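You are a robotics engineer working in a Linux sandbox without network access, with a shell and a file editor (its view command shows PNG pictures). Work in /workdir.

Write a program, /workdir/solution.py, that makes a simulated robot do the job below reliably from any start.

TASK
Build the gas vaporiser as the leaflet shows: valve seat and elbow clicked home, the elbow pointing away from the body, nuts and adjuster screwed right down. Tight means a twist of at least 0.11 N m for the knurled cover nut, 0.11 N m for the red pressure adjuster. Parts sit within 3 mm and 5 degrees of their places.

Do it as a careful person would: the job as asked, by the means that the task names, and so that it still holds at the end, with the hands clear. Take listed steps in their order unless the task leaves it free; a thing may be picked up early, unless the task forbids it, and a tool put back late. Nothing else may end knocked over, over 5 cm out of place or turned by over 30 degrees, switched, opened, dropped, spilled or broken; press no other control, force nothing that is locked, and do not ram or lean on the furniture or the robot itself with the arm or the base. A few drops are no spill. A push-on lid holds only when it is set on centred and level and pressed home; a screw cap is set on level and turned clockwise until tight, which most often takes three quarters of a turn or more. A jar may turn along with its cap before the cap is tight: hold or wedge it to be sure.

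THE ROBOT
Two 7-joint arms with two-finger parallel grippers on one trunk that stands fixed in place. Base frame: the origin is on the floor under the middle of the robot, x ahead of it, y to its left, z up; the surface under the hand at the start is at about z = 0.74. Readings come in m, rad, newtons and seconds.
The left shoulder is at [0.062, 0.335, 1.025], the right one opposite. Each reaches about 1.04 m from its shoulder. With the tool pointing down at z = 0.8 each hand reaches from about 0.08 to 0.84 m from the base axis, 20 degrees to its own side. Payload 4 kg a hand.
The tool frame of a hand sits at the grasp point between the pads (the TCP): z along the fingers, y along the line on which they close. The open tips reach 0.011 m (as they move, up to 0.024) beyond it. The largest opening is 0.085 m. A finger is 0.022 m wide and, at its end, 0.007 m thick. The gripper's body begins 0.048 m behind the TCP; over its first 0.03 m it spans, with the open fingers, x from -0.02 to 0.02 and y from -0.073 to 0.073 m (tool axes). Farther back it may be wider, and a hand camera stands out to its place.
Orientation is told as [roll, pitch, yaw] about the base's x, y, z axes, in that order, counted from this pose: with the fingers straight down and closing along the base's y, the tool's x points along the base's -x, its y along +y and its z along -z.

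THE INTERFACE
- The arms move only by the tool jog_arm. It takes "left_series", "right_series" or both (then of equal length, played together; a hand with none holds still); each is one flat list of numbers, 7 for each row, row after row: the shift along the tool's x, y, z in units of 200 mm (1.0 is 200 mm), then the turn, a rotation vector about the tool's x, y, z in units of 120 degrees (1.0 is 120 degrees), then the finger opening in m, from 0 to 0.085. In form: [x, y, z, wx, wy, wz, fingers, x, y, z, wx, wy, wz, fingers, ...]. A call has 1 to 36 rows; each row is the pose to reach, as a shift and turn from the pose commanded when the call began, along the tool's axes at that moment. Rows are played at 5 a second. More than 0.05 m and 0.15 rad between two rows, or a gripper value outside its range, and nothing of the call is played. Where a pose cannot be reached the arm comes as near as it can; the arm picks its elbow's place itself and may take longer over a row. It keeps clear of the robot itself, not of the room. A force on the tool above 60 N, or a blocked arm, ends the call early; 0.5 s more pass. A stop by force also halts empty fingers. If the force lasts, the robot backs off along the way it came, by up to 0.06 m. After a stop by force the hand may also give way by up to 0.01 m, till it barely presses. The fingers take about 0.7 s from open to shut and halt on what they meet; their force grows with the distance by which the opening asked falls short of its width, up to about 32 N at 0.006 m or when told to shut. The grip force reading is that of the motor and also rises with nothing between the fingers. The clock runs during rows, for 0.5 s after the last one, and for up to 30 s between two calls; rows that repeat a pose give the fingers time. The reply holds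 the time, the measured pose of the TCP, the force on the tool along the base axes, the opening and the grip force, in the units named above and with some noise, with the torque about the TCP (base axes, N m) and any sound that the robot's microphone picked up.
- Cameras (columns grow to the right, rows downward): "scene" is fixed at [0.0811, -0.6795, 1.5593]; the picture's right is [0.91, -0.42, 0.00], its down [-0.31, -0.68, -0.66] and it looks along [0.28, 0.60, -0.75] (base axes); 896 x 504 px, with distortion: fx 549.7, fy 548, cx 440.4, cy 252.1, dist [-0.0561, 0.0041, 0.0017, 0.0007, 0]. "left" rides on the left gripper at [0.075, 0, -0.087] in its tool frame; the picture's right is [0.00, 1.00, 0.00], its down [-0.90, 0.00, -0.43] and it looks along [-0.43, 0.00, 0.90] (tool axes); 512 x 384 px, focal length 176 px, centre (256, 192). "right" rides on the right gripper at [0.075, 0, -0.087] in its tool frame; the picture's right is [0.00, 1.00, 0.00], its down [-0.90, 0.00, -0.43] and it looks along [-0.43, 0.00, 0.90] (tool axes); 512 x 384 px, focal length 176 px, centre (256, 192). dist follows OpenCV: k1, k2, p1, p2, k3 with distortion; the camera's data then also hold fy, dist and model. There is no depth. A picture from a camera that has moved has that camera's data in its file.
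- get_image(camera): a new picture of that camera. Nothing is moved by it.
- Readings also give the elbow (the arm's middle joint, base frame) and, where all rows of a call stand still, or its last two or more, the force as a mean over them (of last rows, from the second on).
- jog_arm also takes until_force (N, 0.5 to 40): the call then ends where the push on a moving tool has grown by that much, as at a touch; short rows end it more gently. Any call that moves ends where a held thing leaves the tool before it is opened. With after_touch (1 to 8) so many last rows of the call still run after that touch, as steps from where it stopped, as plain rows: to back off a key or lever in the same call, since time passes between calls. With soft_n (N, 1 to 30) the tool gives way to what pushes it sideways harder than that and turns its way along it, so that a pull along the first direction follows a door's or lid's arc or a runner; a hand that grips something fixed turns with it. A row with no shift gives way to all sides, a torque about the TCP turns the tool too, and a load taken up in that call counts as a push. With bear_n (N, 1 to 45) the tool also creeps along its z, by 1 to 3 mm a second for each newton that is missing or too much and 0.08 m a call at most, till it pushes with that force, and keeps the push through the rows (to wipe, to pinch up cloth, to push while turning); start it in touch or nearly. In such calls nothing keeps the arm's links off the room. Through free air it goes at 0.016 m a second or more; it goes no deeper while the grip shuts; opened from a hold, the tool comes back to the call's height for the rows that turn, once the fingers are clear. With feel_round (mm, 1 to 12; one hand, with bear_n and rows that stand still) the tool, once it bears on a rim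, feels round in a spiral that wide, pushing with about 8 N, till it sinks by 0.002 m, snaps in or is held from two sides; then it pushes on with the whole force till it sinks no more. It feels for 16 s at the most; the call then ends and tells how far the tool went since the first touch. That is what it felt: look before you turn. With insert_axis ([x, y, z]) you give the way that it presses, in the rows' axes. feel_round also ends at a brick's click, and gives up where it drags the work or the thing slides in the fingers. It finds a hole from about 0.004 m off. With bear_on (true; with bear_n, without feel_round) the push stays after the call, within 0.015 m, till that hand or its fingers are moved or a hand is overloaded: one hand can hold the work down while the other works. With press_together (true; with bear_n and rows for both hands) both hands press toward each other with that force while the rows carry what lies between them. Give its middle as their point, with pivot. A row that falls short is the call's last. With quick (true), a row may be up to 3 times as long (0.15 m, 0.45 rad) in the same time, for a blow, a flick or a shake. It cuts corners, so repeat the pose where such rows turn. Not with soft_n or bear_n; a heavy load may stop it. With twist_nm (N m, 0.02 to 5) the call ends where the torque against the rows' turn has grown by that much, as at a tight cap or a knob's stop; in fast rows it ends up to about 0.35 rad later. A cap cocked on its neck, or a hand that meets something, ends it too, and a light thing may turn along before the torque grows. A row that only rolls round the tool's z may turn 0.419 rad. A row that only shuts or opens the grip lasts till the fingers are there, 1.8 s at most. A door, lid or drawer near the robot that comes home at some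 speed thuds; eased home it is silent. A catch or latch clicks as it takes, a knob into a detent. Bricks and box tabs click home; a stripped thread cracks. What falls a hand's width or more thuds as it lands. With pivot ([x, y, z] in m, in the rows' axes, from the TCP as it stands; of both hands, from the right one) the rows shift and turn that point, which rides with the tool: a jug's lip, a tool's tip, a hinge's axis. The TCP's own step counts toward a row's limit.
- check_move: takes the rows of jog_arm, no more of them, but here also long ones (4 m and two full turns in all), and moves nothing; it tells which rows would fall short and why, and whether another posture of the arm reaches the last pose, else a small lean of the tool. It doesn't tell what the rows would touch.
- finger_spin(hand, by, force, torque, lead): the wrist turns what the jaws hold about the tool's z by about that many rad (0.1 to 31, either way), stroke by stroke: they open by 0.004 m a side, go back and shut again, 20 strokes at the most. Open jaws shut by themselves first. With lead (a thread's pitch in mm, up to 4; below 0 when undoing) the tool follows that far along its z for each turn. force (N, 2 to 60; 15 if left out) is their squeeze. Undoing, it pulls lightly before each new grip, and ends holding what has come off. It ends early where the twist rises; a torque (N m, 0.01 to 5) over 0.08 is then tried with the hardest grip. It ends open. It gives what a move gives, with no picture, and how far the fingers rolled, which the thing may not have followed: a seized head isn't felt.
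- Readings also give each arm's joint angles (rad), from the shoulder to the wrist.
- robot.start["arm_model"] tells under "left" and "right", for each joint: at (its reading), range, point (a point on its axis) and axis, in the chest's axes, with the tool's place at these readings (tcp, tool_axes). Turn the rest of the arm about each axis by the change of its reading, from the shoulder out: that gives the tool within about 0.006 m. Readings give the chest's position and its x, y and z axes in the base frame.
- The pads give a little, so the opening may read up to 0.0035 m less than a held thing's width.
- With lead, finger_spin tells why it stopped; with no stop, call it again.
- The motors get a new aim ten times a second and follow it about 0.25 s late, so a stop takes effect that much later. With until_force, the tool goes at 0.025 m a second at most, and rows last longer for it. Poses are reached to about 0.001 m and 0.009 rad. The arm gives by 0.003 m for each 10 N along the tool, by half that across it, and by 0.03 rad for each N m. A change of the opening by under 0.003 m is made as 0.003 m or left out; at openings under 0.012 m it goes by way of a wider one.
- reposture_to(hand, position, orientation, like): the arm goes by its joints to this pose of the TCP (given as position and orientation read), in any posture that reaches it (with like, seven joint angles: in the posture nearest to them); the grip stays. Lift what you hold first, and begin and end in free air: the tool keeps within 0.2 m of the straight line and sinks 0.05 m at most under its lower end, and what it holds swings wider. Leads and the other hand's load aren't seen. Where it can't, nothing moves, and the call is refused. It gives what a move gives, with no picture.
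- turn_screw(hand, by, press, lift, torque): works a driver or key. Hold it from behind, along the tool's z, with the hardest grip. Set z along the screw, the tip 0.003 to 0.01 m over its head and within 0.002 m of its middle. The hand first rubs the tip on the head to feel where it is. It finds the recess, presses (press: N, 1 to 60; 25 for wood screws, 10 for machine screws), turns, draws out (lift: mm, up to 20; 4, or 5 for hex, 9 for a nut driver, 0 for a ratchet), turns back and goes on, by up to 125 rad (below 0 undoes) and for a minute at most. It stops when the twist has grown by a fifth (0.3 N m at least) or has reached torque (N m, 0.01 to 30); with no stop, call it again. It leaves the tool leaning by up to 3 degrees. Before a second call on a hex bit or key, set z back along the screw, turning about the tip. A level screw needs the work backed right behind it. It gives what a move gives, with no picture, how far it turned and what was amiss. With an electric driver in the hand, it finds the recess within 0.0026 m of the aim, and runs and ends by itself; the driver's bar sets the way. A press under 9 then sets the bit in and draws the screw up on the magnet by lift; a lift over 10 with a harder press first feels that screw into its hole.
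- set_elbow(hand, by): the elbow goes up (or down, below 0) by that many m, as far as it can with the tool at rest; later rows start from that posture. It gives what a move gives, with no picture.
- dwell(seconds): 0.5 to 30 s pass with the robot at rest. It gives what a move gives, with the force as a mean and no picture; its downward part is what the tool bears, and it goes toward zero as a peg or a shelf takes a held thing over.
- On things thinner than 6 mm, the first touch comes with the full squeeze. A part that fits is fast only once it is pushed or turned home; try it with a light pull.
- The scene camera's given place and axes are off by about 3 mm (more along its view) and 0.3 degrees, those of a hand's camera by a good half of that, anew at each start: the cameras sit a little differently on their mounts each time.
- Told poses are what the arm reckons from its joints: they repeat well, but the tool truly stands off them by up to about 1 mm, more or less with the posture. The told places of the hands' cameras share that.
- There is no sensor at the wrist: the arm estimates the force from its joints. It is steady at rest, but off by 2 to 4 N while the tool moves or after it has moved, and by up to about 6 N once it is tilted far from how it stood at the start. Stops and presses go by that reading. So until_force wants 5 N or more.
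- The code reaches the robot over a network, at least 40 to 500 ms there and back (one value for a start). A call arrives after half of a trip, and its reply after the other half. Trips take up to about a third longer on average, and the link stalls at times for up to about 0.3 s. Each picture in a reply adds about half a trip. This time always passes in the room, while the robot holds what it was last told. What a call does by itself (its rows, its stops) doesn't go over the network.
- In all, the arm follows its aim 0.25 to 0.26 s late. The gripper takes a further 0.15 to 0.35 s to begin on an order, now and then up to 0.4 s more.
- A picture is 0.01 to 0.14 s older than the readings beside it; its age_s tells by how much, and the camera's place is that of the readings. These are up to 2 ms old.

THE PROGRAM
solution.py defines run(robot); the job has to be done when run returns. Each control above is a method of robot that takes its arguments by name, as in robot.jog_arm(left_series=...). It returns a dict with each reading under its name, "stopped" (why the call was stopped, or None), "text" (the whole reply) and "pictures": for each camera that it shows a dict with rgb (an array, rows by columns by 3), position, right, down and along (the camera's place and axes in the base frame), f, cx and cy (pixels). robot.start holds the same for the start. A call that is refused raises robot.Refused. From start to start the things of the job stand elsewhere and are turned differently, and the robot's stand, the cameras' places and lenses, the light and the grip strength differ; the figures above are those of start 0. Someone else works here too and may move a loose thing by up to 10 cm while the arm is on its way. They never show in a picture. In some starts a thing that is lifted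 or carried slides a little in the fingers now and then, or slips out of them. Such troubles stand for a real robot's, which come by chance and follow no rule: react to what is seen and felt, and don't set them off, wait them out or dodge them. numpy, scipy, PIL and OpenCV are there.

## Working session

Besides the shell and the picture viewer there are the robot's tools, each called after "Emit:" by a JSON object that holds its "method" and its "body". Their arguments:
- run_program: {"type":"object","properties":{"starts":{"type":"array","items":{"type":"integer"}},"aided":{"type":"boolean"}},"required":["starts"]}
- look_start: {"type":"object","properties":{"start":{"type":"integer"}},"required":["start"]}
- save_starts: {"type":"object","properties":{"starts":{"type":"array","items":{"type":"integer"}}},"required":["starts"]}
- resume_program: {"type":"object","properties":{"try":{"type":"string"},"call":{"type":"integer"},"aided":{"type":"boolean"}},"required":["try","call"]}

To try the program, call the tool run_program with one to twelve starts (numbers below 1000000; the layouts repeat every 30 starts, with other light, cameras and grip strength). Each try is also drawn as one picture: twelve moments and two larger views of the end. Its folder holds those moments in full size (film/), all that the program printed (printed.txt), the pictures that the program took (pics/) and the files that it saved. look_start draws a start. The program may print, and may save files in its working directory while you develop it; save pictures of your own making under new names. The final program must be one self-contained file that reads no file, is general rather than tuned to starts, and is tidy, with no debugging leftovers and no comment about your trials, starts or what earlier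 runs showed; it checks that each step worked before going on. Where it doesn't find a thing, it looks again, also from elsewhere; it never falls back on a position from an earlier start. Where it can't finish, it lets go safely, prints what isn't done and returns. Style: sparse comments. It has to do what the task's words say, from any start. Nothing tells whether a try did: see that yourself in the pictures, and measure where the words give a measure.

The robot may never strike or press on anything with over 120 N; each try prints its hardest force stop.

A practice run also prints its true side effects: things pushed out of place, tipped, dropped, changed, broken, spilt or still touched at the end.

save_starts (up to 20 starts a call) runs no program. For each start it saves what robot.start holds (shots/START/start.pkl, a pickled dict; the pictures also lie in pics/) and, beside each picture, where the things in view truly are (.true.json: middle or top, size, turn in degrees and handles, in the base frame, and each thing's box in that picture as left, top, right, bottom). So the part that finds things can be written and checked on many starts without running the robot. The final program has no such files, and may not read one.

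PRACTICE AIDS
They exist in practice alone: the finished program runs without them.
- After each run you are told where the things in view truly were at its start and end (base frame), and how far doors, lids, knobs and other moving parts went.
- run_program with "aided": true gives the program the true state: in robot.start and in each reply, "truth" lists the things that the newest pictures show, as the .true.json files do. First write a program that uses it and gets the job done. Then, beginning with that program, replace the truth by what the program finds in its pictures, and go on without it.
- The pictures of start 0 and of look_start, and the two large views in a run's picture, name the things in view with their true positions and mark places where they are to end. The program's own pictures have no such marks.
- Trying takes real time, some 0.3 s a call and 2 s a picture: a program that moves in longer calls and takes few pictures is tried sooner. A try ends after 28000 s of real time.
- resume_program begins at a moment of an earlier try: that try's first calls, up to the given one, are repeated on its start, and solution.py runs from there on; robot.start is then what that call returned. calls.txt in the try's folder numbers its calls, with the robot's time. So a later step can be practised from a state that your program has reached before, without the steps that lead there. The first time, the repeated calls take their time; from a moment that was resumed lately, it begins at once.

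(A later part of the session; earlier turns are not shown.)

```bash
cd /workdir; cat src/a_core.py src/b_view.py src/c_parts.py
```

```text
"""Builds the gas vaporiser in the order of its leaflet."""
import copy
import re

import cv2
import numpy as np
from scipy import ndimage
from scipy.spatial.transform import Rotation

MM = 1e-3
TABLE = 0.74
EX, EY, EZ = np.eye(3)
TOOL_DOWN = np.diag([-1.0, 1.0, -1.0])
CAMERA_AT = np.array([0.075, 0.0, -0.087])
WRIST_AT = np.array([0.0, 0.0, -0.3095])
rad = np.radians
norm = np.linalg.norm


class Setback(Exception):
    """Something did not go as planned; the step may be tried again."""


class Dropped(Setback):
    pass


def rot(v):
    return cv2.Rodrigues(np.asarray(v, float))[0]


def rotvec(R):
    return Rotation.from_matrix(R).as_rotvec()


def rz(a):
    return rot([0.0, 0.0, a])


def wrap(a):
    return (a + np.pi) % (2 * np.pi) - np.pi


def unit(v):
    return v / norm(v)


def heading(v):
    return np.arctan2(v[1], v[0])


def flat(a):
    return np.array([np.cos(a), np.sin(a), 0.0])


def at_height(p, z):
    return np.array([p[0], p[1], z])


def down(yaw, pitch=0.0):
    return rz(yaw) @ rot([0.0, -pitch, 0.0]) @ TOOL_DOWN


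def yaw_of(R):
    return heading(R[:, 1]) - np.pi / 2


def tip_reach(width):
    """How far the finger tips stand beyond the TCP at this opening."""
    return np.sqrt(0.0575 ** 2 - (width / 2 - 0.0055) ** 2) - 0.0334


class Pose:
    def __init__(self, p, R=None):
        self.p = np.array(p, float)
        self.R = np.eye(3) if R is None else np.array(R, float)

    def __matmul__(self, other):
        if isinstance(other, Pose):
            return Pose(self.p + self.R @ other.p, self.R @ other.R)
        return np.asarray(other, float) @ self.R.T + self.p

    def inv(self):
        return Pose(-self.R.T @ self.p, self.R.T)

    def shifted(self, d):
        return Pose(self.p + d, self.R)

    @property
    def yaw(self):
        return heading(self.R[:, 0])


# ---------------------------------------------------------------- pictures and model fitting

class View:
    """A hand camera's picture, with the tool's pose and opening at that moment."""

    def __init__(self, picture, tool, width, mount):
        self.rgb = picture['rgb']
        self.f = picture['f']
        self.centre = np.array([picture['cx'], picture['cy']]) - 0.5
        axes = np.array([picture['right'], picture['down'], picture['along']]).T
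        self.told = Pose(picture['position'], Rotation.from_matrix(axes).as_matrix())
        self.tool, self.width, self.mount = tool, width, mount
        self.image = cv2.GaussianBlur(self.rgb.astype(np.float32), (0, 0), 0.6)
        self.level = float(np.median(self.image[:200].mean(2)))
        self.held = ()

    @property
    def camera(self):
        return self.told @ Pose(self.mount[:3], rot(self.mount[3:]))

    def project(self, P):
        q = self.camera.inv() @ P
        return q[..., :2] / np.maximum(q[..., 2:], 1e-3) * self.f + self.centre

    def cast(self, uv, z=TABLE):
        """Where the lines of sight of pixels meet a height."""
        camera = self.camera
        ray = (uv - self.centre) / self.f @ camera.R[:, :2].T + camera.R[:, 2]
        return camera.p + ray * (z - camera.p[2]) / np.minimum(ray[..., 2:], -0.05)

    def sample(self, uv, mode=cv2.INTER_LINEAR):
        uv = np.asarray(uv, np.float32)
        if uv.ndim == 2:
            return self.sample(uv[None], mode)[0]
        return cv2.remap(self.image, uv[..., 0], uv[..., 1], mode, borderMode=cv2.BORDER_REPLICATE)

    def sees(self, P):
        """Which points lie in the picture and are not behind the gripper or what it holds."""
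        uv = self.project(P)
        ok = np.all((uv > 4) & (uv < np.array(self.rgb.shape[1::-1]) - 5), axis=-1)
        ray = self.tool.inv() @ P - CAMERA_AT
        tip, half = tip_reach(self.width), self.width / 2
        for x in (0.013, 0.0, -0.012):
            t = (x - CAMERA_AT[0]) / np.minimum(ray[..., 0], -1e-6)
            y, rise = np.abs(t * ray[..., 1]), tip + 0.002 - (CAMERA_AT[2] + t * ray[..., 2])
            finger = (y > half - 0.001) & (y < half + 0.011 + 1.1 * rise)
            ok &= ~((t < 1) & (rise > 0) & (finger | (rise > tip + 0.03)))
        for sphere in self.held:
            to = sphere[:3] - CAMERA_AT
            ok &= norm(np.cross(ray, to), axis=-1) > (sphere[3] + 0.003) * norm(ray, axis=-1)
        return ok

    def outline(self, shape, pose):
        """Visible edge points of a posed shape: in the room, in the picture, and their normals."""
        P, T = shape(pose.inv() @ self.camera.p)
        P, T = pose @ P, T @ pose.R.T
        ok = self.sees(P)
        P, T = P[ok], T[ok]
        uv = self.project(P)
        t = self.project(P + 1e-4 * T) - uv
        return P, uv, np.c_[t[:, 1], -t[:, 0]] / np.maximum(norm(t, axis=1), 1e-9)[:, None]

    def edges(self, uv, n, reach):
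        """Offset along each normal to the likeliest edge, and that edge's contrast."""
        t = np.arange(-reach - 1, reach + 1.01, 0.5)
        profile = self.sample(uv[:, None] + n[:, None] * t[:, None], mode=cv2.INTER_CUBIC)
        g = norm(profile[:, 2:] - profile[:, :-2], axis=2) / self.level
        peaks = (g[:, 1:-1] >= g[:, 2:]) & (g[:, 1:-1] > g[:, :-2])
        score = peaks * np.sqrt(g[:, 1:-1]) * np.exp(-0.5 * (t[2:-2] / reach) ** 2)
        i, k = score.argmax(1) + 1, np.arange(len(uv))
        a, b, c = g[k, i - 1], g[k, i], g[k, i + 1]
        return t[i + 1] + 0.25 * (a - c) / np.minimum(a - 2 * b + c, -1e-6), b * (score.max(1) > 0)

    def edge_score(self, uv, n):
        """Mean contrast across the given edge points (last but one axis), less that along them."""
        def step(d):
            return norm(self.sample(uv + 0.8 * d) - self.sample(uv - 0.8 * d), axis=-1) / self.level
        across, along = step(n), step(n[..., ::-1] * [1, -1])
        return (np.tanh(across / 0.25) - np.tanh(along / 0.25)).mean(-1)


def fit(views, shape, pose, sigma, reaches=(3, 3, 2, 1.5, 1.5), mount_sigma=None):
    """Moves a pose till the shape's edges lie on those of the pictures.

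    sigma holds the prior spread of the shift and the turn along the pose's own axes (0: fixed).
    With mount_sigma the camera's place on the hand is refined too.
    Returns the pose and the share of edge points that found an edge."""
    spread = np.r_[sigma, np.zeros(6) if mount_sigma is None else mount_sigma]
    free = spread > 0
    start, moved, share = pose, np.zeros(12), 0.0
    moved[6:] = views[0].mount
    for reach in reaches:
        rows, offsets, strong = [], [], []
        for view in views:
            P, uv, n = view.outline(shape, pose)
            if len(P) < 4:
                continue
            offset, contrast = view.edges(uv, n, reach)
            camera = view.camera
            q = camera.inv() @ P
            gq = np.c_[n, -(n * q[:, :2]).sum(1) / q[:, 2]] * view.f / q[:, 2:]
            g = gq @ camera.R.T @ start.R
            rows.append(np.c_[g, np.cross((P - pose.p) @ start.R, g), -gq, -np.cross(q, gq)])
            offsets.append(offset)
            strong.append(np.clip(contrast / 0.04 - 1, 0, 1))
        if not rows:
            return pose, 0.0
        J, r, strong = np.vstack(rows)[:, free], np.concatenate(offsets), np.concatenate(strong)
        prior = (0.6 / spread[free]) ** 2
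        step = np.zeros(free.sum())
        for scale in reach * np.array([1, 0.5, 0.3, 0.25, 0.25]):
            w = strong / (1 + ((r - J @ step) / scale) ** 2)
            step = np.linalg.solve(J.T @ (J * w[:, None]) + np.diag(prior), J.T @ (w * r) - prior * moved[free])
        moved[free] += step
        pose = start @ Pose(moved[:3], rot(moved[3:6]))
        views[0].mount[:] = moved[6:]
        share = float(np.mean((strong > 0.5) & (np.abs(r - J @ step) < 0.75)))
    return pose, share


def search(view, shape, pose, radius, turns=(0.0,)):
    """The best match of the shape among level shifts within the radius and the given turns."""
    pitch = 0.8 * norm(pose.p - view.camera.p) / view.f
    k = np.arange(-int(radius / pitch), int(radius / pitch) + 1) * pitch
    shifts = np.array([(x, y, 0) for x in k for y in k if np.hypot(x, y) <= radius])
    best, best_score = pose, -1.0
    for turn in turns:
        turned = Pose(pose.p, rz(turn) @ pose.R)
        P, uv, n = view.outline(shape, turned)
        if len(P) < 8:
            continue
        scores = view.edge_score(view.project(P + shifts[:, None]), n)
        if scores.max() > best_score:
            best, best_score = turned.shifted(shifts[scores.argmax()]), float(scores.max())
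    return best, best_score


# Colours as they differ from the table's: log red/green, log green/blue, log brightness.
PALETTE = {'white': (-0.22, -0.25, 0.65), 'grey': (-0.2, -0.24, -0.1), 'dark': (-0.2, -0.3, -0.8),
           'brass': (-0.03, 0.28, -0.1), 'glint': (-0.13, 0.05, 0.6), 'bronze': (0.25, 0.15, -0.7),
           'red': (0.7, -0.1, -0.4), 'green': (-0.7, 0.1, 0.0), 'blue': (-0.55, -0.7, -1.0)}


class Patches:
    """Splits a picture into bare table and the patches that differ from it."""

    def __init__(self, view):
        self.view = view
        rows, columns = np.indices(view.rgb.shape[:2])
        self.spot = view.cast(np.dstack([columns, rows]))
        far = norm(self.spot - view.camera.p, axis=2) / (view.camera.p[2] - TABLE)
        self.seen = view.sees(self.spot) & (far < 2.2)
        red, green, blue = np.log(cv2.GaussianBlur(view.image, (0, 0), 0.7) + 6).transpose(2, 0, 1)
        tint = np.dstack([red - green, green - blue, green])
        wood = self.seen & (far < 1.5) & (self.spot[..., 0] > 0.3) & (np.abs(self.spot[..., 1]) < 0.65)
        if wood.sum() < 2000:
            wood = self.seen
        table = np.array([0.28, 0.4, np.median(green)])
        for within in (0.22, 0.1):
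            like = wood & (norm(tint[..., :2] - table[:2], axis=2) < within)
            table = np.median(tint[like], axis=0) if like.any() else table
        tint -= table
        self.colour = np.argmin([norm((tint - c) * (1, 1, 0.25), axis=2) for c in PALETTE.values()], axis=0)
        around = cv2.medianBlur(np.uint8(np.clip(green * 40, 0, 255)), 51) / 40
        odd = (norm(tint[..., :2], axis=2) > 0.1) | (green - around > 0.3)
        self.odd = ndimage.binary_opening(ndimage.binary_closing(odd), np.ones((3, 3))) & self.seen
        self.bare = self.seen & ~self.odd

    def has(self, names):
        return np.isin(self.colour, [list(PALETTE).index(name) for name in names.split()]) & self.odd

    def split(self, mask):
        """For each connected patch: its pixels, its area on the table and whether all of it is in view."""
        labels, count = ndimage.label(mask)
        cut = set(labels[ndimage.binary_dilation(~self.seen)])
        for label in np.flatnonzero(np.bincount(labels.ravel())[1:] > 25) + 1:
            rows, columns = np.nonzero(labels == label)
            area = cv2.contourArea(hull(self.spot[rows, columns, :2]))
            yield (rows, columns), area, label not in cut

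    def share(self, mask, P):
        """The share of the visible points that fall on the mask; None if few are visible."""
        ok = self.view.sees(P)
        u, v = np.round(self.view.project(P[ok])).astype(int).T
        return float(mask[v, u].mean()) if ok.mean() > 0.7 else None


def hull(points):
    return cv2.convexHull(np.float32(points))


def middle(outline):
    m = cv2.moments(outline)
    return np.array([m['m10'], m['m01']]) / max(m['m00'], 1e-9)


def overlap(a, b):
    common = cv2.intersectConvexConvex(a, b)[0]
    return common / max(cv2.contourArea(a) + cv2.contourArea(b) - common, 1e-9)


# Edge pieces, in mm; a shape is a function from the eye's place to points and tangents.

def ring(x, y, z, r, a0=0.0, a1=2 * np.pi, gap=2.0):
    n = max(6, int(r * (a1 - a0) / gap))
    a = a0 + (np.arange(n) + 0.5) / n * (a1 - a0)
    return np.c_[x + r * np.cos(a), y + r * np.sin(a), np.full(n, z)], np.c_[-np.sin(a), np.cos(a), 0 * a]


def line(a, b, gap=2.0):
    a, b = np.array(a, float), np.array(b, float)
    n = max(2, int(norm(b - a) / gap))
    return a + (np.arange(n)[:, None] + 0.5) / n * (b - a), np.tile(unit(b - a), (n, 1))


def join(pieces):
    return np.vstack([p for p, _ in pieces]) * MM, np.vstack([t for _, t in pieces])


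def posed(shape, offset):
    def moved(eye):
        P, T = shape(offset.inv() @ eye)
        return offset @ P, T @ offset.R.T
    return moved


class Solid:
    """A shape made of round rods (end, end, radius), with further circles (middle, axis, radius) on it."""

    def __init__(self, rods, circles=(), gap=1.5):
        self.rods = [(np.array(a, float), np.array(b, float), r) for a, b, r in rods]
        self.gap = gap
        self.circles = [self.circle(np.array(c, float), np.array(axis, float), r) for c, axis, r in circles]

    def circle(self, middle, axis, r):
        u = unit(np.cross(axis, EY))
        frame = np.array([u, np.cross(axis, u), axis])
        P, T = ring(0, 0, 0, r, gap=min(self.gap, r / 4))
        return P @ frame + middle, T @ frame

    def hits(self, P, eye, shrink=0.0):
        """Which lines from the points to the eye pass through the solid."""
        ray, hit = eye - P, np.zeros(len(P), bool)
        for a, b, r in self.rods:
            axis = unit(b - a)
            along, rate = (P - a) @ axis, ray @ axis + 1e-9
            ends = np.sort([(shrink - along) / rate, (norm(b - a) - shrink - along) / rate], axis=0)
            o, d = P - a - along[:, None] * axis, ray - rate[:, None] * axis
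            dd = (d * d).sum(1) + 1e-9
            mid = -(o * d).sum(1) / dd
            half = mid ** 2 - ((o * o).sum(1) - (r - shrink) ** 2) / dd
            root = np.sqrt(np.maximum(half, 0))
            hit |= (half > 0) & (np.minimum(mid + root, ends[1]) > np.maximum(np.maximum(mid - root, ends[0]), 0))
        return hit

    def __call__(self, eye):
        eye, pieces = eye / MM, list(self.circles)
        for a, b, r in self.rods:
            axis = unit(b - a)
            d = eye - a - (eye - a) @ axis * axis
            if norm(d) > r + 15:
                c = r / norm(d)
                for side in (-1, 1):
                    e = r * (c * unit(d) + side * np.sqrt(1 - c * c) * np.cross(axis, unit(d)))
                    pieces.append(line(a + e, b + e, self.gap))
        P, T = join(pieces)
        seen = ~self.hits(P / MM, eye, 0.3)
        return P[seen], T[seen]


# ---------------------------------------------------------------- the parts (mm; origin under the middle)

STUDS = [(46, 46), (-46, -46), (-46, 46), (46, -46)]
FILTER_AT, SEAT_AT, SPIGOT_AT = (14, 28), (-26, 0), (82, 0)
RIM, LEDGE, SOCKET, STUD_TOP, LUG, SPIGOT_TOP = 44, 39, 17, 57, 24, 38
COVER_FOOT, EAR = 41.5, 8.3
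LEAFLET_WIDTH, LEAFLET_HEIGHT, LEAFLET_LEAN = 0.42, 0.27, 0.5


def seen_past(eye, pieces, z, r, inside):
    """Keeps the points whose line of sight crosses height z inside (or outside) radius r."""
    kept = []
    for P, T in pieces:
        t = np.clip((z - P[:, 2:]) / (eye[2] / MM - P[:, 2:]), 0, 1)
        ok = (norm((P + t * (eye / MM - P))[:, :2], axis=1) < r) == inside
        kept.append((P[ok], T[ok]))
    return kept


def body_shape(stage, nuts=()):
    """Edges of the body while it is 'empty', 'open' or 'covered', with nuts on some of its studs."""
    def shape(eye):
        x = SPIGOT_AT[0]
        outlet = [ring(x, 0, SPIGOT_TOP, 5), ring(x, 0, SPIGOT_TOP, 7.2), ring(x, 0, LUG, 14, -1.6, 1.6)]
        outlet += [line((62, y, LUG - 1), (78, y, LUG - 1)) for y in (-13, 13)]
        pieces = seen_past(eye, outlet, RIM + 6 * (stage == 'covered'), 59, False)
        if stage == 'covered':
            return join(pieces + cover_plate(eye, COVER_FOOT, nuts))
        pieces += [ring(0, 0, RIM, 58, heading(s) + 0.16, heading(s) + 1.41, 3) for s in STUDS]
        pieces += [ring(*s, RIM, 9, heading(s) - 2, heading(s) + 2) for s in STUDS]
        if stage == 'empty':
            inner = [ring(0, 0, LEDGE, 46, gap=3)]
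            inner += seen_past(eye, [ring(*FILTER_AT, SOCKET, 12), ring(*SEAT_AT, SOCKET, 10.8)], LEDGE, 45, True)
            pieces += seen_past(eye, inner, RIM, 52, True)
        return join(pieces)
    return shape


def cover_plate(eye, z, nuts=()):
    plate = [ring(0, 0, z + EAR, 57.5, heading(s) + 0.17, heading(s) + 1.4, 3) for s in STUDS]
    plate += [ring(*s, z + EAR + 12.8, 9.8) if s in nuts else ring(*s, z + EAR, 9.1, heading(s) - 2, heading(s) + 2)
              for s in STUDS]
    return seen_past(eye, seen_past(eye, plate, z + 49, 23, False), z + 28, 23, False)


def cover_shape(eye):
    holes = seen_past(eye, [ring(*s, EAR, 3.05) for s in STUDS], 49, 23, False)
    return join(cover_plate(eye, 0) + holes + [ring(0, 0, 49, 7.5)])


def diaphragm_shape(eye):
    return join([ring(0, 0, 2, 52, gap=3), ring(0, 0, 3.3, 29.9, gap=3)])


def rocker_shape(eye):
    corners = [(-27.5, -5.9, 10), (27.5, -5.9, 10), (27.5, 5.9, 10), (-27.5, 5.9, 10)]
    pieces = [line(corners[i - 1], corners[i], 1.5) for i in range(4)]
    return join(pieces + [ring(-20.6, 0, 10, 4.35, gap=0.8)])


def turned(*steps, rings=(), rods=(), circles=()):
    """A lathe-turned solid from its steps (foot, top, radius) and further rings (height, radius)."""
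    rings = [(z, r) for z0, z1, r in steps for z in (z0, z1)] + list(rings)
    return Solid([((0, 0, z0), (0, 0, z1), r) for z0, z1, r in steps] + list(rods),
                 [((0, 0, z), EZ, r) for z, r in rings] + list(circles))


class Kind:
    """A sort of part: its edges, colours and size, and where the fingers take it (width, height of their tips).

    period is the turn after which it looks the same (None: round). It may be found upright, on its
    side or upside down; each posture is the part's pose over the spot on the table under its middle."""

    def __init__(self, name, shape, colours, radius, height, width, tips, period=None, rim=None):
        self.name, self.shape, self.colours, self.period, self.rim = name, shape, colours, period, rim
        self.radius, self.height, self.width, self.tips = (v * MM for v in (radius, height, width, tips))
        self.turns = rad(np.arange(0, 360, period or 15))
        self.postures = [('upright', Pose((0, 0, 0)))]
        if isinstance(shape, Solid):
            self.postures.append(('inverted', Pose((0, 0, self.height), rot(np.pi * EX))))
            for side in (1, -1) if period else (1,):
                R = rot(rad(9) * EY * bool(period)) @ rot(side * np.pi / 2 * EX)
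                self.postures.append(('lying', Pose(self.width / 2 * EZ - self.height / 2 * R[:, 2], R)))


BRASS = 'brass glint white'
BARB_AT, BARB_TIP = 21.7, 36
FILTER = Kind('filter', turned((0, 23, 7.8)), 'dark grey bronze', 8, 23, 16, 14)
SEAT = Kind('valve seat', turned((0, 7, 6), (7, 15.6, 7.8), rings=[(16, 2.15), (0, 2.15)]), BRASS, 8, 16, 16, 9)
ROCKER = Kind('rocker', rocker_shape, BRASS, 28, 11, 12, 2.5, period=360)
DIAPHRAGM = Kind('diaphragm', diaphragm_shape, 'red', 52, 17, 17, 6, rim=(2, 52))
SPRING = Kind('spring', turned((1.5, 28, 12.9)), 'blue', 13, 30, 26, 14)
NYLON = Kind('spring seat', turned((0, 6, 8.5), (6, 13.2, 13.5)), 'white grey', 13.5, 14, 27, 7)
COVER = Kind('cover', cover_shape, 'dark grey', 75, 49, 44, 30, period=90, rim=(EAR, 57.5))
NUT = Kind('nut', turned((0, 3.3, 7.5), (3.3, 12.8, 9.8), rings=[(13, 2.95), (0, 2.95)]), BRASS, 10, 13, 20, 4)
ADJUSTER = Kind('adjuster', turned((0, 9, 7), (9, 21.3, 12.85)), 'red', 13, 22, 26, 11.5)
ELBOW = Kind('elbow', turned((0, 28.5, 12.9), rings=[(0, 9.3), (32, 9)],
                             rods=[((0, 0, BARB_AT), (BARB_TIP, 0, BARB_AT), 6.1)],
                             circles=[((x, 0, BARB_AT), EX, r)
                                      for x, r in ((18.5, 6.4), (24.7, 6.4), (31, 6.4), (BARB_TIP, 4.8))]),
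             'green', 37, 32, 26, 14, period=360)
KINDS = [FILTER, SEAT, ROCKER, DIAPHRAGM, SPRING, NYLON, COVER, NUT, ADJUSTER, ELBOW]


class Step:
    """A part's place in the body (mm): the heights of its foot where it enters, where it comes to rest and
    when it is home. sides holds the fingers to one line; shift moves them along the part."""

    def __init__(self, kind, at, entry, rest, home=None, yaw=0.0, sides=False, shift=0.0, lead=None):
        self.kind, self.at, self.yaw, self.shift, self.lead = kind, at, yaw, shift * MM, lead
        self.entry, self.rest, self.home = entry * MM, rest * MM, (home or rest) * MM
        self.turns = [0.0] if sides else kind.turns
        self.clicks = home is not None and lead is None

    def place(self, z, turn=0.0):
        return Pose((self.at[0] * MM, self.at[1] * MM, z), rz(self.yaw + turn))


STEPS = [Step(FILTER, FILTER_AT, SOCKET, 10, yaw=heading(FILTER_AT), sides=True, shift=-4),
         Step(SEAT, SEAT_AT, SOCKET, 12, 11, sides=True),
         Step(ROCKER, (-4.7, 0), 35, 27.7, shift=-13.5),
         Step(DIAPHRAGM, (0, 0), RIM, LEDGE),
         Step(SPRING, (0, 0), 56, 42),
         Step(NYLON, (0, 0), 73, 66),
         Step(COVER, (0, 0), STUD_TOP, COVER_FOOT),
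         *[Step(NUT, stud, STUD_TOP, 56, 50, lead=1.0) for stud in STUDS],
         Step(ADJUSTER, (0, 0), 91, 87, 81, lead=1.5),
         Step(ELBOW, SPIGOT_AT, SPIGOT_TOP, 25.5, LUG)]
```

```bash
cd /workdir; cat src/d_arm.py src/e_bench.py
```

```text
# ---------------------------------------------------------------- one arm

def hand_spheres(opening):
    """The gripper, its camera and the wrist as spheres (x, y, z, radius) in the tool's frame."""
    tip, half, knuckle = tip_reach(opening), opening / 2, 0.043 + 0.14 * opening
    finger = np.array([(-0.006, half + 0.004, tip - 0.005, 0.006), (0.006, half + 0.004, tip - 0.005, 0.006),
                       (0, half + 0.007, tip - 0.02, 0.012), (0, half + 0.017, tip - 0.04, 0.014),
                       (0, (half + 0.017 + knuckle) / 2, -0.04, 0.016), (0, knuckle, -0.062, 0.02)])
    rest = [(0, 0, -0.085, 0.042), (0.07, 0, -0.1, 0.024), (0.04, 0, -0.11, 0.03)]
    rest += [(0, 0, z, 0.052) for z in np.arange(-0.14, -0.33, -0.045)]
    return np.vstack([finger, finger * (1, -1, 1, 1), rest])


class Hold:
    """A part in the fingers: its pose in the tool's frame, and the tool's pose when it was taken."""

    def __init__(self, thing, tool, width):
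        self.thing, self.kind, self.taken, self.width = thing, thing.kind, tool, width
        self.pose = tool.inv() @ thing.pose

    @property
    def spheres(self):
        kind = self.kind
        if kind.rim:
            P = [ring(0, 0, 7, r, gap=14)[0] for r in np.arange(kind.rim[1] - 8, 0, -14)]
            P = np.vstack(P + [(*s, 7) for s in STUDS if kind is COVER]) * MM
            return np.c_[self.pose @ P, np.full(len(P), 0.008)]
        return np.r_[self.pose @ (0, 0, kind.height / 2), np.hypot(kind.radius, kind.height / 2)][None]


class Arm:
    def __init__(self, job, name):
        self.job, self.robot, self.name = job, job.robot, name
        self.side = 1 if name == 'left' else -1
        start = job.reading
        chest = Pose(start['chest position'], np.transpose(start['chest axes']))
        self.shoulder = chest @ start['arm_model'][name]['point'][1]
        self.parking = Pose((0.35, self.side * 0.48, 1.0), down(self.side * np.pi / 2))
        self.aim, self.opening = self.tool, min(0.085, self.width)
        self.mount, self.hold = np.zeros(6), None

    def read(self, what):
        return np.array(self.job.reading[f'{self.name}_{what}'])

    @property
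    def tool(self):
        return Pose(self.read('position'), Rotation.from_euler('xyz', self.read('orientation')).as_matrix() @ TOOL_DOWN)

    @property
    def width(self):
        return float(self.read('width'))

    def bearing(self, p):
        return heading(np.asarray(p)[:2] - self.shoulder[:2])

    def stretch(self, pose):
        return norm(pose @ WRIST_AT - self.shoulder)

    def winding(self, pose):
        """The wrist's roll, counted from the middle of its range."""
        return wrap(yaw_of(pose.R) - self.bearing(pose @ WRIST_AT) - np.pi)

    def reaches(self, pose):
        return 0.262 < self.stretch(pose) < 0.715 and abs(self.winding(pose)) < rad(152)

    def spheres(self, poses, opening=None):
        local = hand_spheres(self.opening if opening is None else opening)
        if self.hold:
            local = np.vstack([hand_spheres(self.hold.width), self.hold.spheres])
        return np.array([pose @ local[:, :3] for pose in poses]), local[:, 3]

    def look(self):
        view = View(self.robot.get_image(camera=self.name)['pictures'][self.name], self.tool, self.width, self.mount)
        if self.hold:
            view.held = self.hold.spheres
        return view

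    def series(self, poses):
        rows = [self.aim.inv() @ pose for pose in poses]
        values = [v for row in rows for v in (*(row.p / 0.2), *(rotvec(row.R) / rad(120)), self.opening)]
        return {self.name + '_series': [float(v) for v in values]}

    def play(self, poses, opening=None, **options):
        """Plays poses as rows; returns why the call stopped, if it did."""
        self.opening = self.opening if opening is None else float(np.clip(opening, 0, 0.085))
        self.job.reading = self.robot.jog_arm(**self.series(poses), **options)
        stopped = self.job.reading['stopped']
        self.aim = self.tool if stopped or 'bear_n' in options else poses[-1]
        if self.hold and (self.width < self.hold.width - 0.004 or 'left the tool' in (stopped or '')):
            raise Dropped(f'the {self.hold.kind.name} slipped out of the fingers')
        return stopped

    def steps(self, a, b, step=0.04, turn=0.13):
        """Poses from a to b; the yaw goes the way round that the wrist allows."""
        yaws = [self.bearing(x @ WRIST_AT) + np.pi + self.winding(x) for x in (a, b)]
        if abs(wrap(yaws[1] - yaws[0])) < 0.3:
            yaws[1] = yaws[0] + wrap(yaws[1] - yaws[0])
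        lean = rz(-yaws[0]) @ a.R
        change = rotvec(rz(-yaws[1]) @ b.R @ lean.T)
        n = int(max(norm(b.p - a.p) / step, np.hypot(yaws[1] - yaws[0], norm(change)) / turn)) + 1
        return [Pose(a.p + k * (b.p - a.p), rz(yaws[0] + k * (yaws[1] - yaws[0])) @ rot(k * change) @ lean)
                for k in np.arange(1, n + 1) / n]

    def path(self, poses, step=0.04, turn=0.13):
        return [pose for a, b in zip(poses, poses[1:]) for pose in self.steps(a, b, step, turn)]

    def can_follow(self, targets):
        poses = self.path([self.aim, *targets], 0.25, 0.5)
        try:
            return 'every row is in reach' in self.robot.check_move(**self.series(poses))['text']
        except self.robot.Refused:
            return False

    def move(self, *targets, opening=None, step=0.04, **options):
        poses = self.path([self.aim, *targets], step)
        while poses:
            far_round = [norm(rotvec(self.aim.R.T @ pose.R)) > 2.9 for pose in poses[:36]]
            n = far_round.index(True) if any(far_round) else len(far_round)
            stopped = self.play(poses[:n], opening, **options)
            if stopped:
                return stopped
            poses = poses[n:]
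        return None

    def resync(self):
        """In free air the commanded pose is the measured one, give or take the joints' friction."""
        shift, turn = self.tool.p - self.aim.p, rotvec(self.tool.R @ self.aim.R.T)
        far = norm(shift) > 0.002 or norm(turn) > 0.014
        share = 1.0 if far else 0.3
        self.aim = Pose(self.aim.p + share * shift, rot(share * turn) @ self.aim.R)
        return far

    def go(self, *targets, **options):
        """A move through free air that has to arrive."""
        for _ in range(3):
            stopped = self.move(*targets, **options)
            if stopped:
                raise Setback(f'the {self.name} arm was stopped: {stopped}')
            if not self.resync():
                return
            targets = targets[-1:]
        if norm(self.tool.p - targets[-1].p) > 0.005 or norm(rotvec(self.tool.R.T @ targets[-1].R)) > 0.05:
            raise Setback(f'the {self.name} arm does not reach its pose')

    def rise(self, by):
        self.go(self.aim.shifted(by * EZ), step=0.02)

    def feel(self, goal, force=7, step=0.005):
        """Moves slowly towards a pose; returns whether it touched something first."""
        return self.move(goal, step=step, until_force=force) is not None

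    def bear(self, force, **options):
        self.play([self.aim] * 8, bear_n=force, **options)

    def grip(self, opening):
        self.play([self.aim], opening)

    def release(self, by):
        self.hold = None
        self.grip(self.width + by)

    def settle(self, goal, point, tolerance=0.00025):
        """Comes down to a pose till a point of the tool is sideways exactly where it would be there."""
        want, aim = goal @ point, goal
        for attempt in range(5):
            above = aim.shifted(0.004 * EZ)
            if self.move(above, above, aim):
                raise Setback(f'the {self.name} arm was stopped on its way down')
            error = want - self.tool @ point
            if norm(error[:2]) < tolerance * (1 + 0.25 * attempt):
                break
            aim = aim.shifted(error * (0.9 if attempt == 0 else 0.6))

    def spin(self, by, torque, lead):
        """Turns what is between the jaws clockwise; returns how far, and whether the twist was reached."""
        self.hold = None
        reply = self.job.reading = self.robot.finger_spin(hand=self.name, by=by, force=20, torque=torque, lead=lead)
        self.aim, self.opening = self.tool, self.width
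        if self.width < 0.012:
            raise Setback('there is nothing between the jaws to turn')
        rolled = re.search(r'fingers rolled: (-?[\d.]+)', reply['text'])
        return float(rolled.group(1)) if rolled else 0.0, 'twist' in (reply['stopped'] or '')

    def repose(self, pose):
        """Goes by the joints to a pose high over the table, into the posture with the elbow up."""
        like = [-self.side * self.bearing(pose @ WRIST_AT), 0.5, 0.0, 1.7, 0.0, 0.95, -self.side * self.winding(pose)]
        angles = Rotation.from_matrix(pose.R @ TOOL_DOWN).as_euler('xyz')
        self.job.reading = self.robot.reposture_to(hand=self.name, position=pose.p.tolist(),
                                                   orientation=angles.tolist(), like=[float(v) for v in like])
        self.aim = pose
        self.resync()


# ---------------------------------------------------------------- what is on the bench

class Thing:
    """A loose part as one picture showed it."""

    def __init__(self, kind, posture, spot, offset, score, view):
        self.kind, self.posture, self.score, self.view = kind, posture, score, view
        self.p, self.pose = spot.p, spot @ offset
        self.quality = score / norm(spot.p - view.camera.p)
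        self.original = self

    def carried(self, carry):
        """The same part as it would lie after a move."""
        other = copy.copy(self)
        other.p, other.pose = carry @ self.p, carry @ self.pose
        return other

    @property
    def cylinders(self):
        kind = self.kind
        if kind is COVER:
            return [(*self.p[:2], kind.radius, 0.015), (*self.p[:2], 0.04, 0.025), (*self.p[:2], 0.023, kind.height)]
        if kind is ROCKER:
            return [(*(self.pose @ (x, 0, 0))[:2], 0.013, kind.height) for x in (-0.017, 0, 0.017)]
        if kind is ELBOW:
            return [(*(self.pose @ (x, 0, z))[:2], 0.017, kind.height) for x, z in ((0, 0.016), (0.022, 0.021))]
        if self.posture == 'lying':
            return [(*self.p[:2], np.hypot(kind.radius, kind.height / 2), kind.width)]
        return [(*self.p[:2], kind.radius, kind.height)]


def match(view, patch, kind, posture, offset):
    """Fits one posture of a part to a patch's outline; returns a Thing or None."""
    shape = posed(kind.shape, offset)
    period = 360 if posture == 'lying' else kind.period
    centre = middle(patch)
    start = at_height(view.cast(centre, TABLE + min(kind.height, kind.width) / 2), TABLE)

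    def outline(pose):
        return hull(view.project(pose @ shape(pose.inv() @ view.camera.p)[0]))

    guesses = []
    for yaw in rad(np.arange(0, period, 10)) if period else [0.0]:
        pose = Pose(start, rz(yaw))
        pose = pose.shifted(view.cast(centre) - view.cast(middle(outline(pose))))
        guesses.append((overlap(outline(pose), patch), yaw, pose))
    guesses.sort(key=lambda guess: -guess[0])
    opposite = [guess for guess in guesses if abs(wrap(guess[1] - guesses[0][1])) > rad(100)]
    best = None
    for cover, _, pose in guesses[:1] + opposite[:1]:
        if cover < 0.45:
            continue
        turns = rad(np.arange(-12, 13, 3)) if period else (0.0,)
        pose, _ = search(view, shape, pose, 0.003 + 0.12 * kind.radius, turns)
        pose, share = fit([view], shape, pose, [3e-3, 3e-3, 0, 0, 0, 0.1 * bool(period)], (2.5, 2, 1.5, 1.5))
        score = share * overlap(outline(pose), patch)
        if best is None or score > best.score:
            best = Thing(kind, posture, pose, offset, score, view)
    return best


def match_round(view, pixels, shape, rim, period):
    """Finds a large round thing, which may be partly out of view, by its rim (height, radius) and then its turn."""
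    edge = join([ring(0, 0, *rim, gap=4)])
    centre = view.cast(np.mean(pixels, axis=1)[::-1], TABLE + rim[0] * MM)
    pose, _ = search(view, lambda eye: edge, Pose(at_height(centre, TABLE)), 0.035)
    pose, _ = search(view, shape, pose, 0.002, rad(np.arange(0, period or 1, 2.5)))
    pose, share = fit([view], shape, pose, [3e-3, 3e-3, 0, 0, 0, 0.05 * bool(period)])
    return pose, share * view.sees(pose @ shape(pose.inv() @ view.camera.p)[0]).mean()


class Bench:
    """What is known of the table: the body, the loose parts and the leaflet."""

    def __init__(self):
        self.body, self.leaflet = None, None
        self.done, self.things, self.dropped, self.pictures = [], [], set(), []

    @property
    def stage(self):
        kinds = [step.kind for step in self.done]
        return 'covered' if COVER in kinds else 'open' if DIAPHRAGM in kinds else 'empty'

    @property
    def shape(self):
        return body_shape(self.stage, [step.at for step in self.done if step.kind is NUT])

    @property
    def wanted(self):
        return list(dict.fromkeys(step.kind for step in STEPS if step not in self.done))

    def behind_leaflet(self, P):
        if self.leaflet is None:
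            return np.zeros(P.shape[:-1], bool)
        x, y, _ = np.moveaxis(self.leaflet[0].inv() @ P, -1, 0)
        return (x > 0) & (np.abs(y) < self.leaflet[1])

    def body_mask(self, view):
        mask = np.zeros(view.rgb.shape[:2], np.uint8)
        for x, y, r, h in self.body_cylinders():
            P = np.vstack([ring(x, y, TABLE + z, r, gap=r / 4)[0] for z in (0, h)])
            if ((view.camera.inv() @ P)[:, 2] > 0.03).all():
                cv2.fillConvexPoly(mask, np.int32(hull(view.project(P))), 1)
        return mask > 0

    def identify(self, patches, pixels, area, whole):
        view, (rows, columns) = patches.view, pixels
        patch = hull(np.c_[columns, rows])
        found = []
        for kind in self.wanted:
            footprint = np.pi * kind.radius * (kind.radius if kind.period != 360 else kind.width / 2)
            if not 0.4 < area / footprint < 4.5 or patches.has(kind.colours)[pixels].mean() < 0.3:
                continue
            if kind.rim:
                pose, score = match_round(view, pixels, kind.shape, kind.rim, kind.period)
                if score > 0.45:
                    found.append((score, Thing(kind, 'upright', pose, Pose((0, 0, 0)), score, view)))
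                continue
            for posture, offset in kind.postures if whole else ():
                thing = match(view, patch, kind, posture, offset)
                if thing and thing.score > 0.2:
                    usual = posture == 'upright' or kind is ELBOW or kind in self.dropped
                    found.append((thing.score * (1 if usual else 0.7), thing))
        return max(found, key=lambda pair: pair[0])[1] if found else None

    def notice(self, patches):
        """Brings the list of loose parts up to date with a picture."""
        around = np.array([(x, y, 0.003) for x in (-0.004, 0, 0.004) for y in (-0.004, 0, 0.004)])
        self.things = [thing for thing in self.things if patches.share(~patches.bare, thing.p + around) != 0]
        loose = patches.odd & ~self.behind_leaflet(patches.spot) & ~self.body_mask(patches.view)
        for pixels, area, whole in patches.split(ndimage.binary_opening(loose, np.ones((4, 4)))):
            new = self.identify(patches, pixels, area, whole)
            if new is None:
                continue
            same = [old for old in self.things if norm(old.p - new.p) < 0.016]
            if not any(norm(old.p - new.p) < 0.006 and old.quality > 1.2 * new.quality for old in same):
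                self.things = [old for old in self.things if old not in same] + [new]

    def find_body(self, pictures):
        rim = (COVER_FOOT + EAR, 57.5) if self.stage == 'covered' else (RIM, 58)
        best, best_score = None, 0.4
        for patches in pictures:
            for pixels, area, _ in patches.split(patches.odd & ~self.behind_leaflet(patches.spot)):
                if 0.008 < area < 0.06:
                    pose, score = match_round(patches.view, pixels, self.shape, rim, 360)
                    if score > best_score and patches.view.sees(pose @ (np.r_[SPIGOT_AT, SPIGOT_TOP] * MM)):
                        best, best_score = pose, score
        return best

    def find_leaflet(self, pictures):
        """The leaflet's foot is the nearest long straight edge with paper beyond it and table before it."""
        points = [np.zeros((0, 3))]
        for patches in pictures:
            paper = patches.has('white grey')
            for pixels, area, _ in patches.split(paper):
                P = patches.spot[pixels]
                P = P[patches.view.sees(P - 0.006 * EX) & (P[:, 0] > 0.5)]
                if area > 0.002 and len(P):
                    u, v = np.round(patches.view.project(P - 0.006 * EX)).astype(int).T
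                    points.append(P[~paper[v, u] & (~patches.odd[v, u] | patches.has('brass bronze')[v, u])])
        P = np.unique(np.round(np.vstack(points) / 0.003), axis=0) * 0.003
        best, longest = None, 0.1
        for yaw in rad(np.arange(-40, 41)):
            x, y, _ = (P @ rz(yaw)).T
            for front in np.arange(0.4, 0.9, 0.003):
                on = np.sort(y[np.abs(x - front - 0.003) < 0.004])
                runs = np.split(on, np.flatnonzero(np.diff(on) > 0.04) + 1)
                on = max(runs, key=len)
                if len(on) and len(on) * 0.0015 > longest:
                    longest = len(on) * 0.0015
                    half = max(on[-1] - on[0], 2 * LEAFLET_WIDTH - (on[-1] - on[0])) / 2
                    best = Pose(rz(yaw) @ (front, (on[0] + on[-1]) / 2, TABLE), rz(yaw)), half
        return best

    def body_cylinders(self):
        covered = self.stage == 'covered'
        local = [(0, 0, 60, 50 if covered else RIM), (*SPIGOT_AT, 15, SPIGOT_TOP), (64, 0, 15, LUG),
                 (-68, -12, 18, 32), (-68, 12, 18, 32), (-82, -12, 10, 30), (-82, 12, 10, 30), (0, 66, 12, 32)]
        local += [(*s, 11, STUD_TOP) for s in STUDS] + [(0, 0, 38, 62), (0, 0, 23, 91)] * covered
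        local += [(*step.at, step.kind.radius / MM, (step.home + step.kind.height) / MM)
                  for step in self.done if step.kind in (SPRING, NYLON, NUT, ADJUSTER, ELBOW)]
        local += [(0, 0, 9, 56)] * (self.stage == 'open')
        return [(*(self.body @ (x * MM, y * MM, 0))[:2], r * MM, h * MM) for x, y, r, h in local]

    def free(self, p, radius, ignore=None):
        """Whether the table was seen bare all round a spot, and nothing has come there since."""
        P = np.vstack([ring(p[0], p[1], TABLE, r, gap=0.008)[0] for r in np.linspace(0.005, radius + 0.02, 4)])
        return (self.clearance(at_height(p, TABLE + 0.01)[None], np.array([radius]), ignore) > 0.03
                and any((patches.share(patches.bare, P) or 0) > 0.95 and patches.view.sees(P).all()
                        for patches in self.pictures))

    def clearance(self, centres, radii, ignore=None, body=True):
        """The least gap between some spheres and the things on the table."""
        cylinders = [c for thing in self.things if thing is not ignore for c in thing.cylinders]
        cylinders += self.body_cylinders() if body and self.body is not None else []
        gap = 1.0
        if cylinders:
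            c = np.array(cylinders)
            aside = norm(centres[..., None, :2] - c[:, :2], axis=-1) - c[:, 2]
            above = centres[..., None, 2] - TABLE - c[:, 3]
            outside = np.hypot(np.maximum(aside, 0), np.maximum(above, 0))
            gap = (outside + np.minimum(np.maximum(aside, above), 0) - radii[:, None]).min()
        if self.leaflet is not None:
            x, y, z = np.moveaxis(self.leaflet[0].inv() @ centres, -1, 0)
            gaps = [(LEAFLET_LEAN * z - x) / np.hypot(1, LEAFLET_LEAN), np.abs(y) - self.leaflet[1], z - LEAFLET_HEIGHT]
            gap = min(gap, (np.max(gaps, axis=0) - radii).min())
        return float(gap)
```

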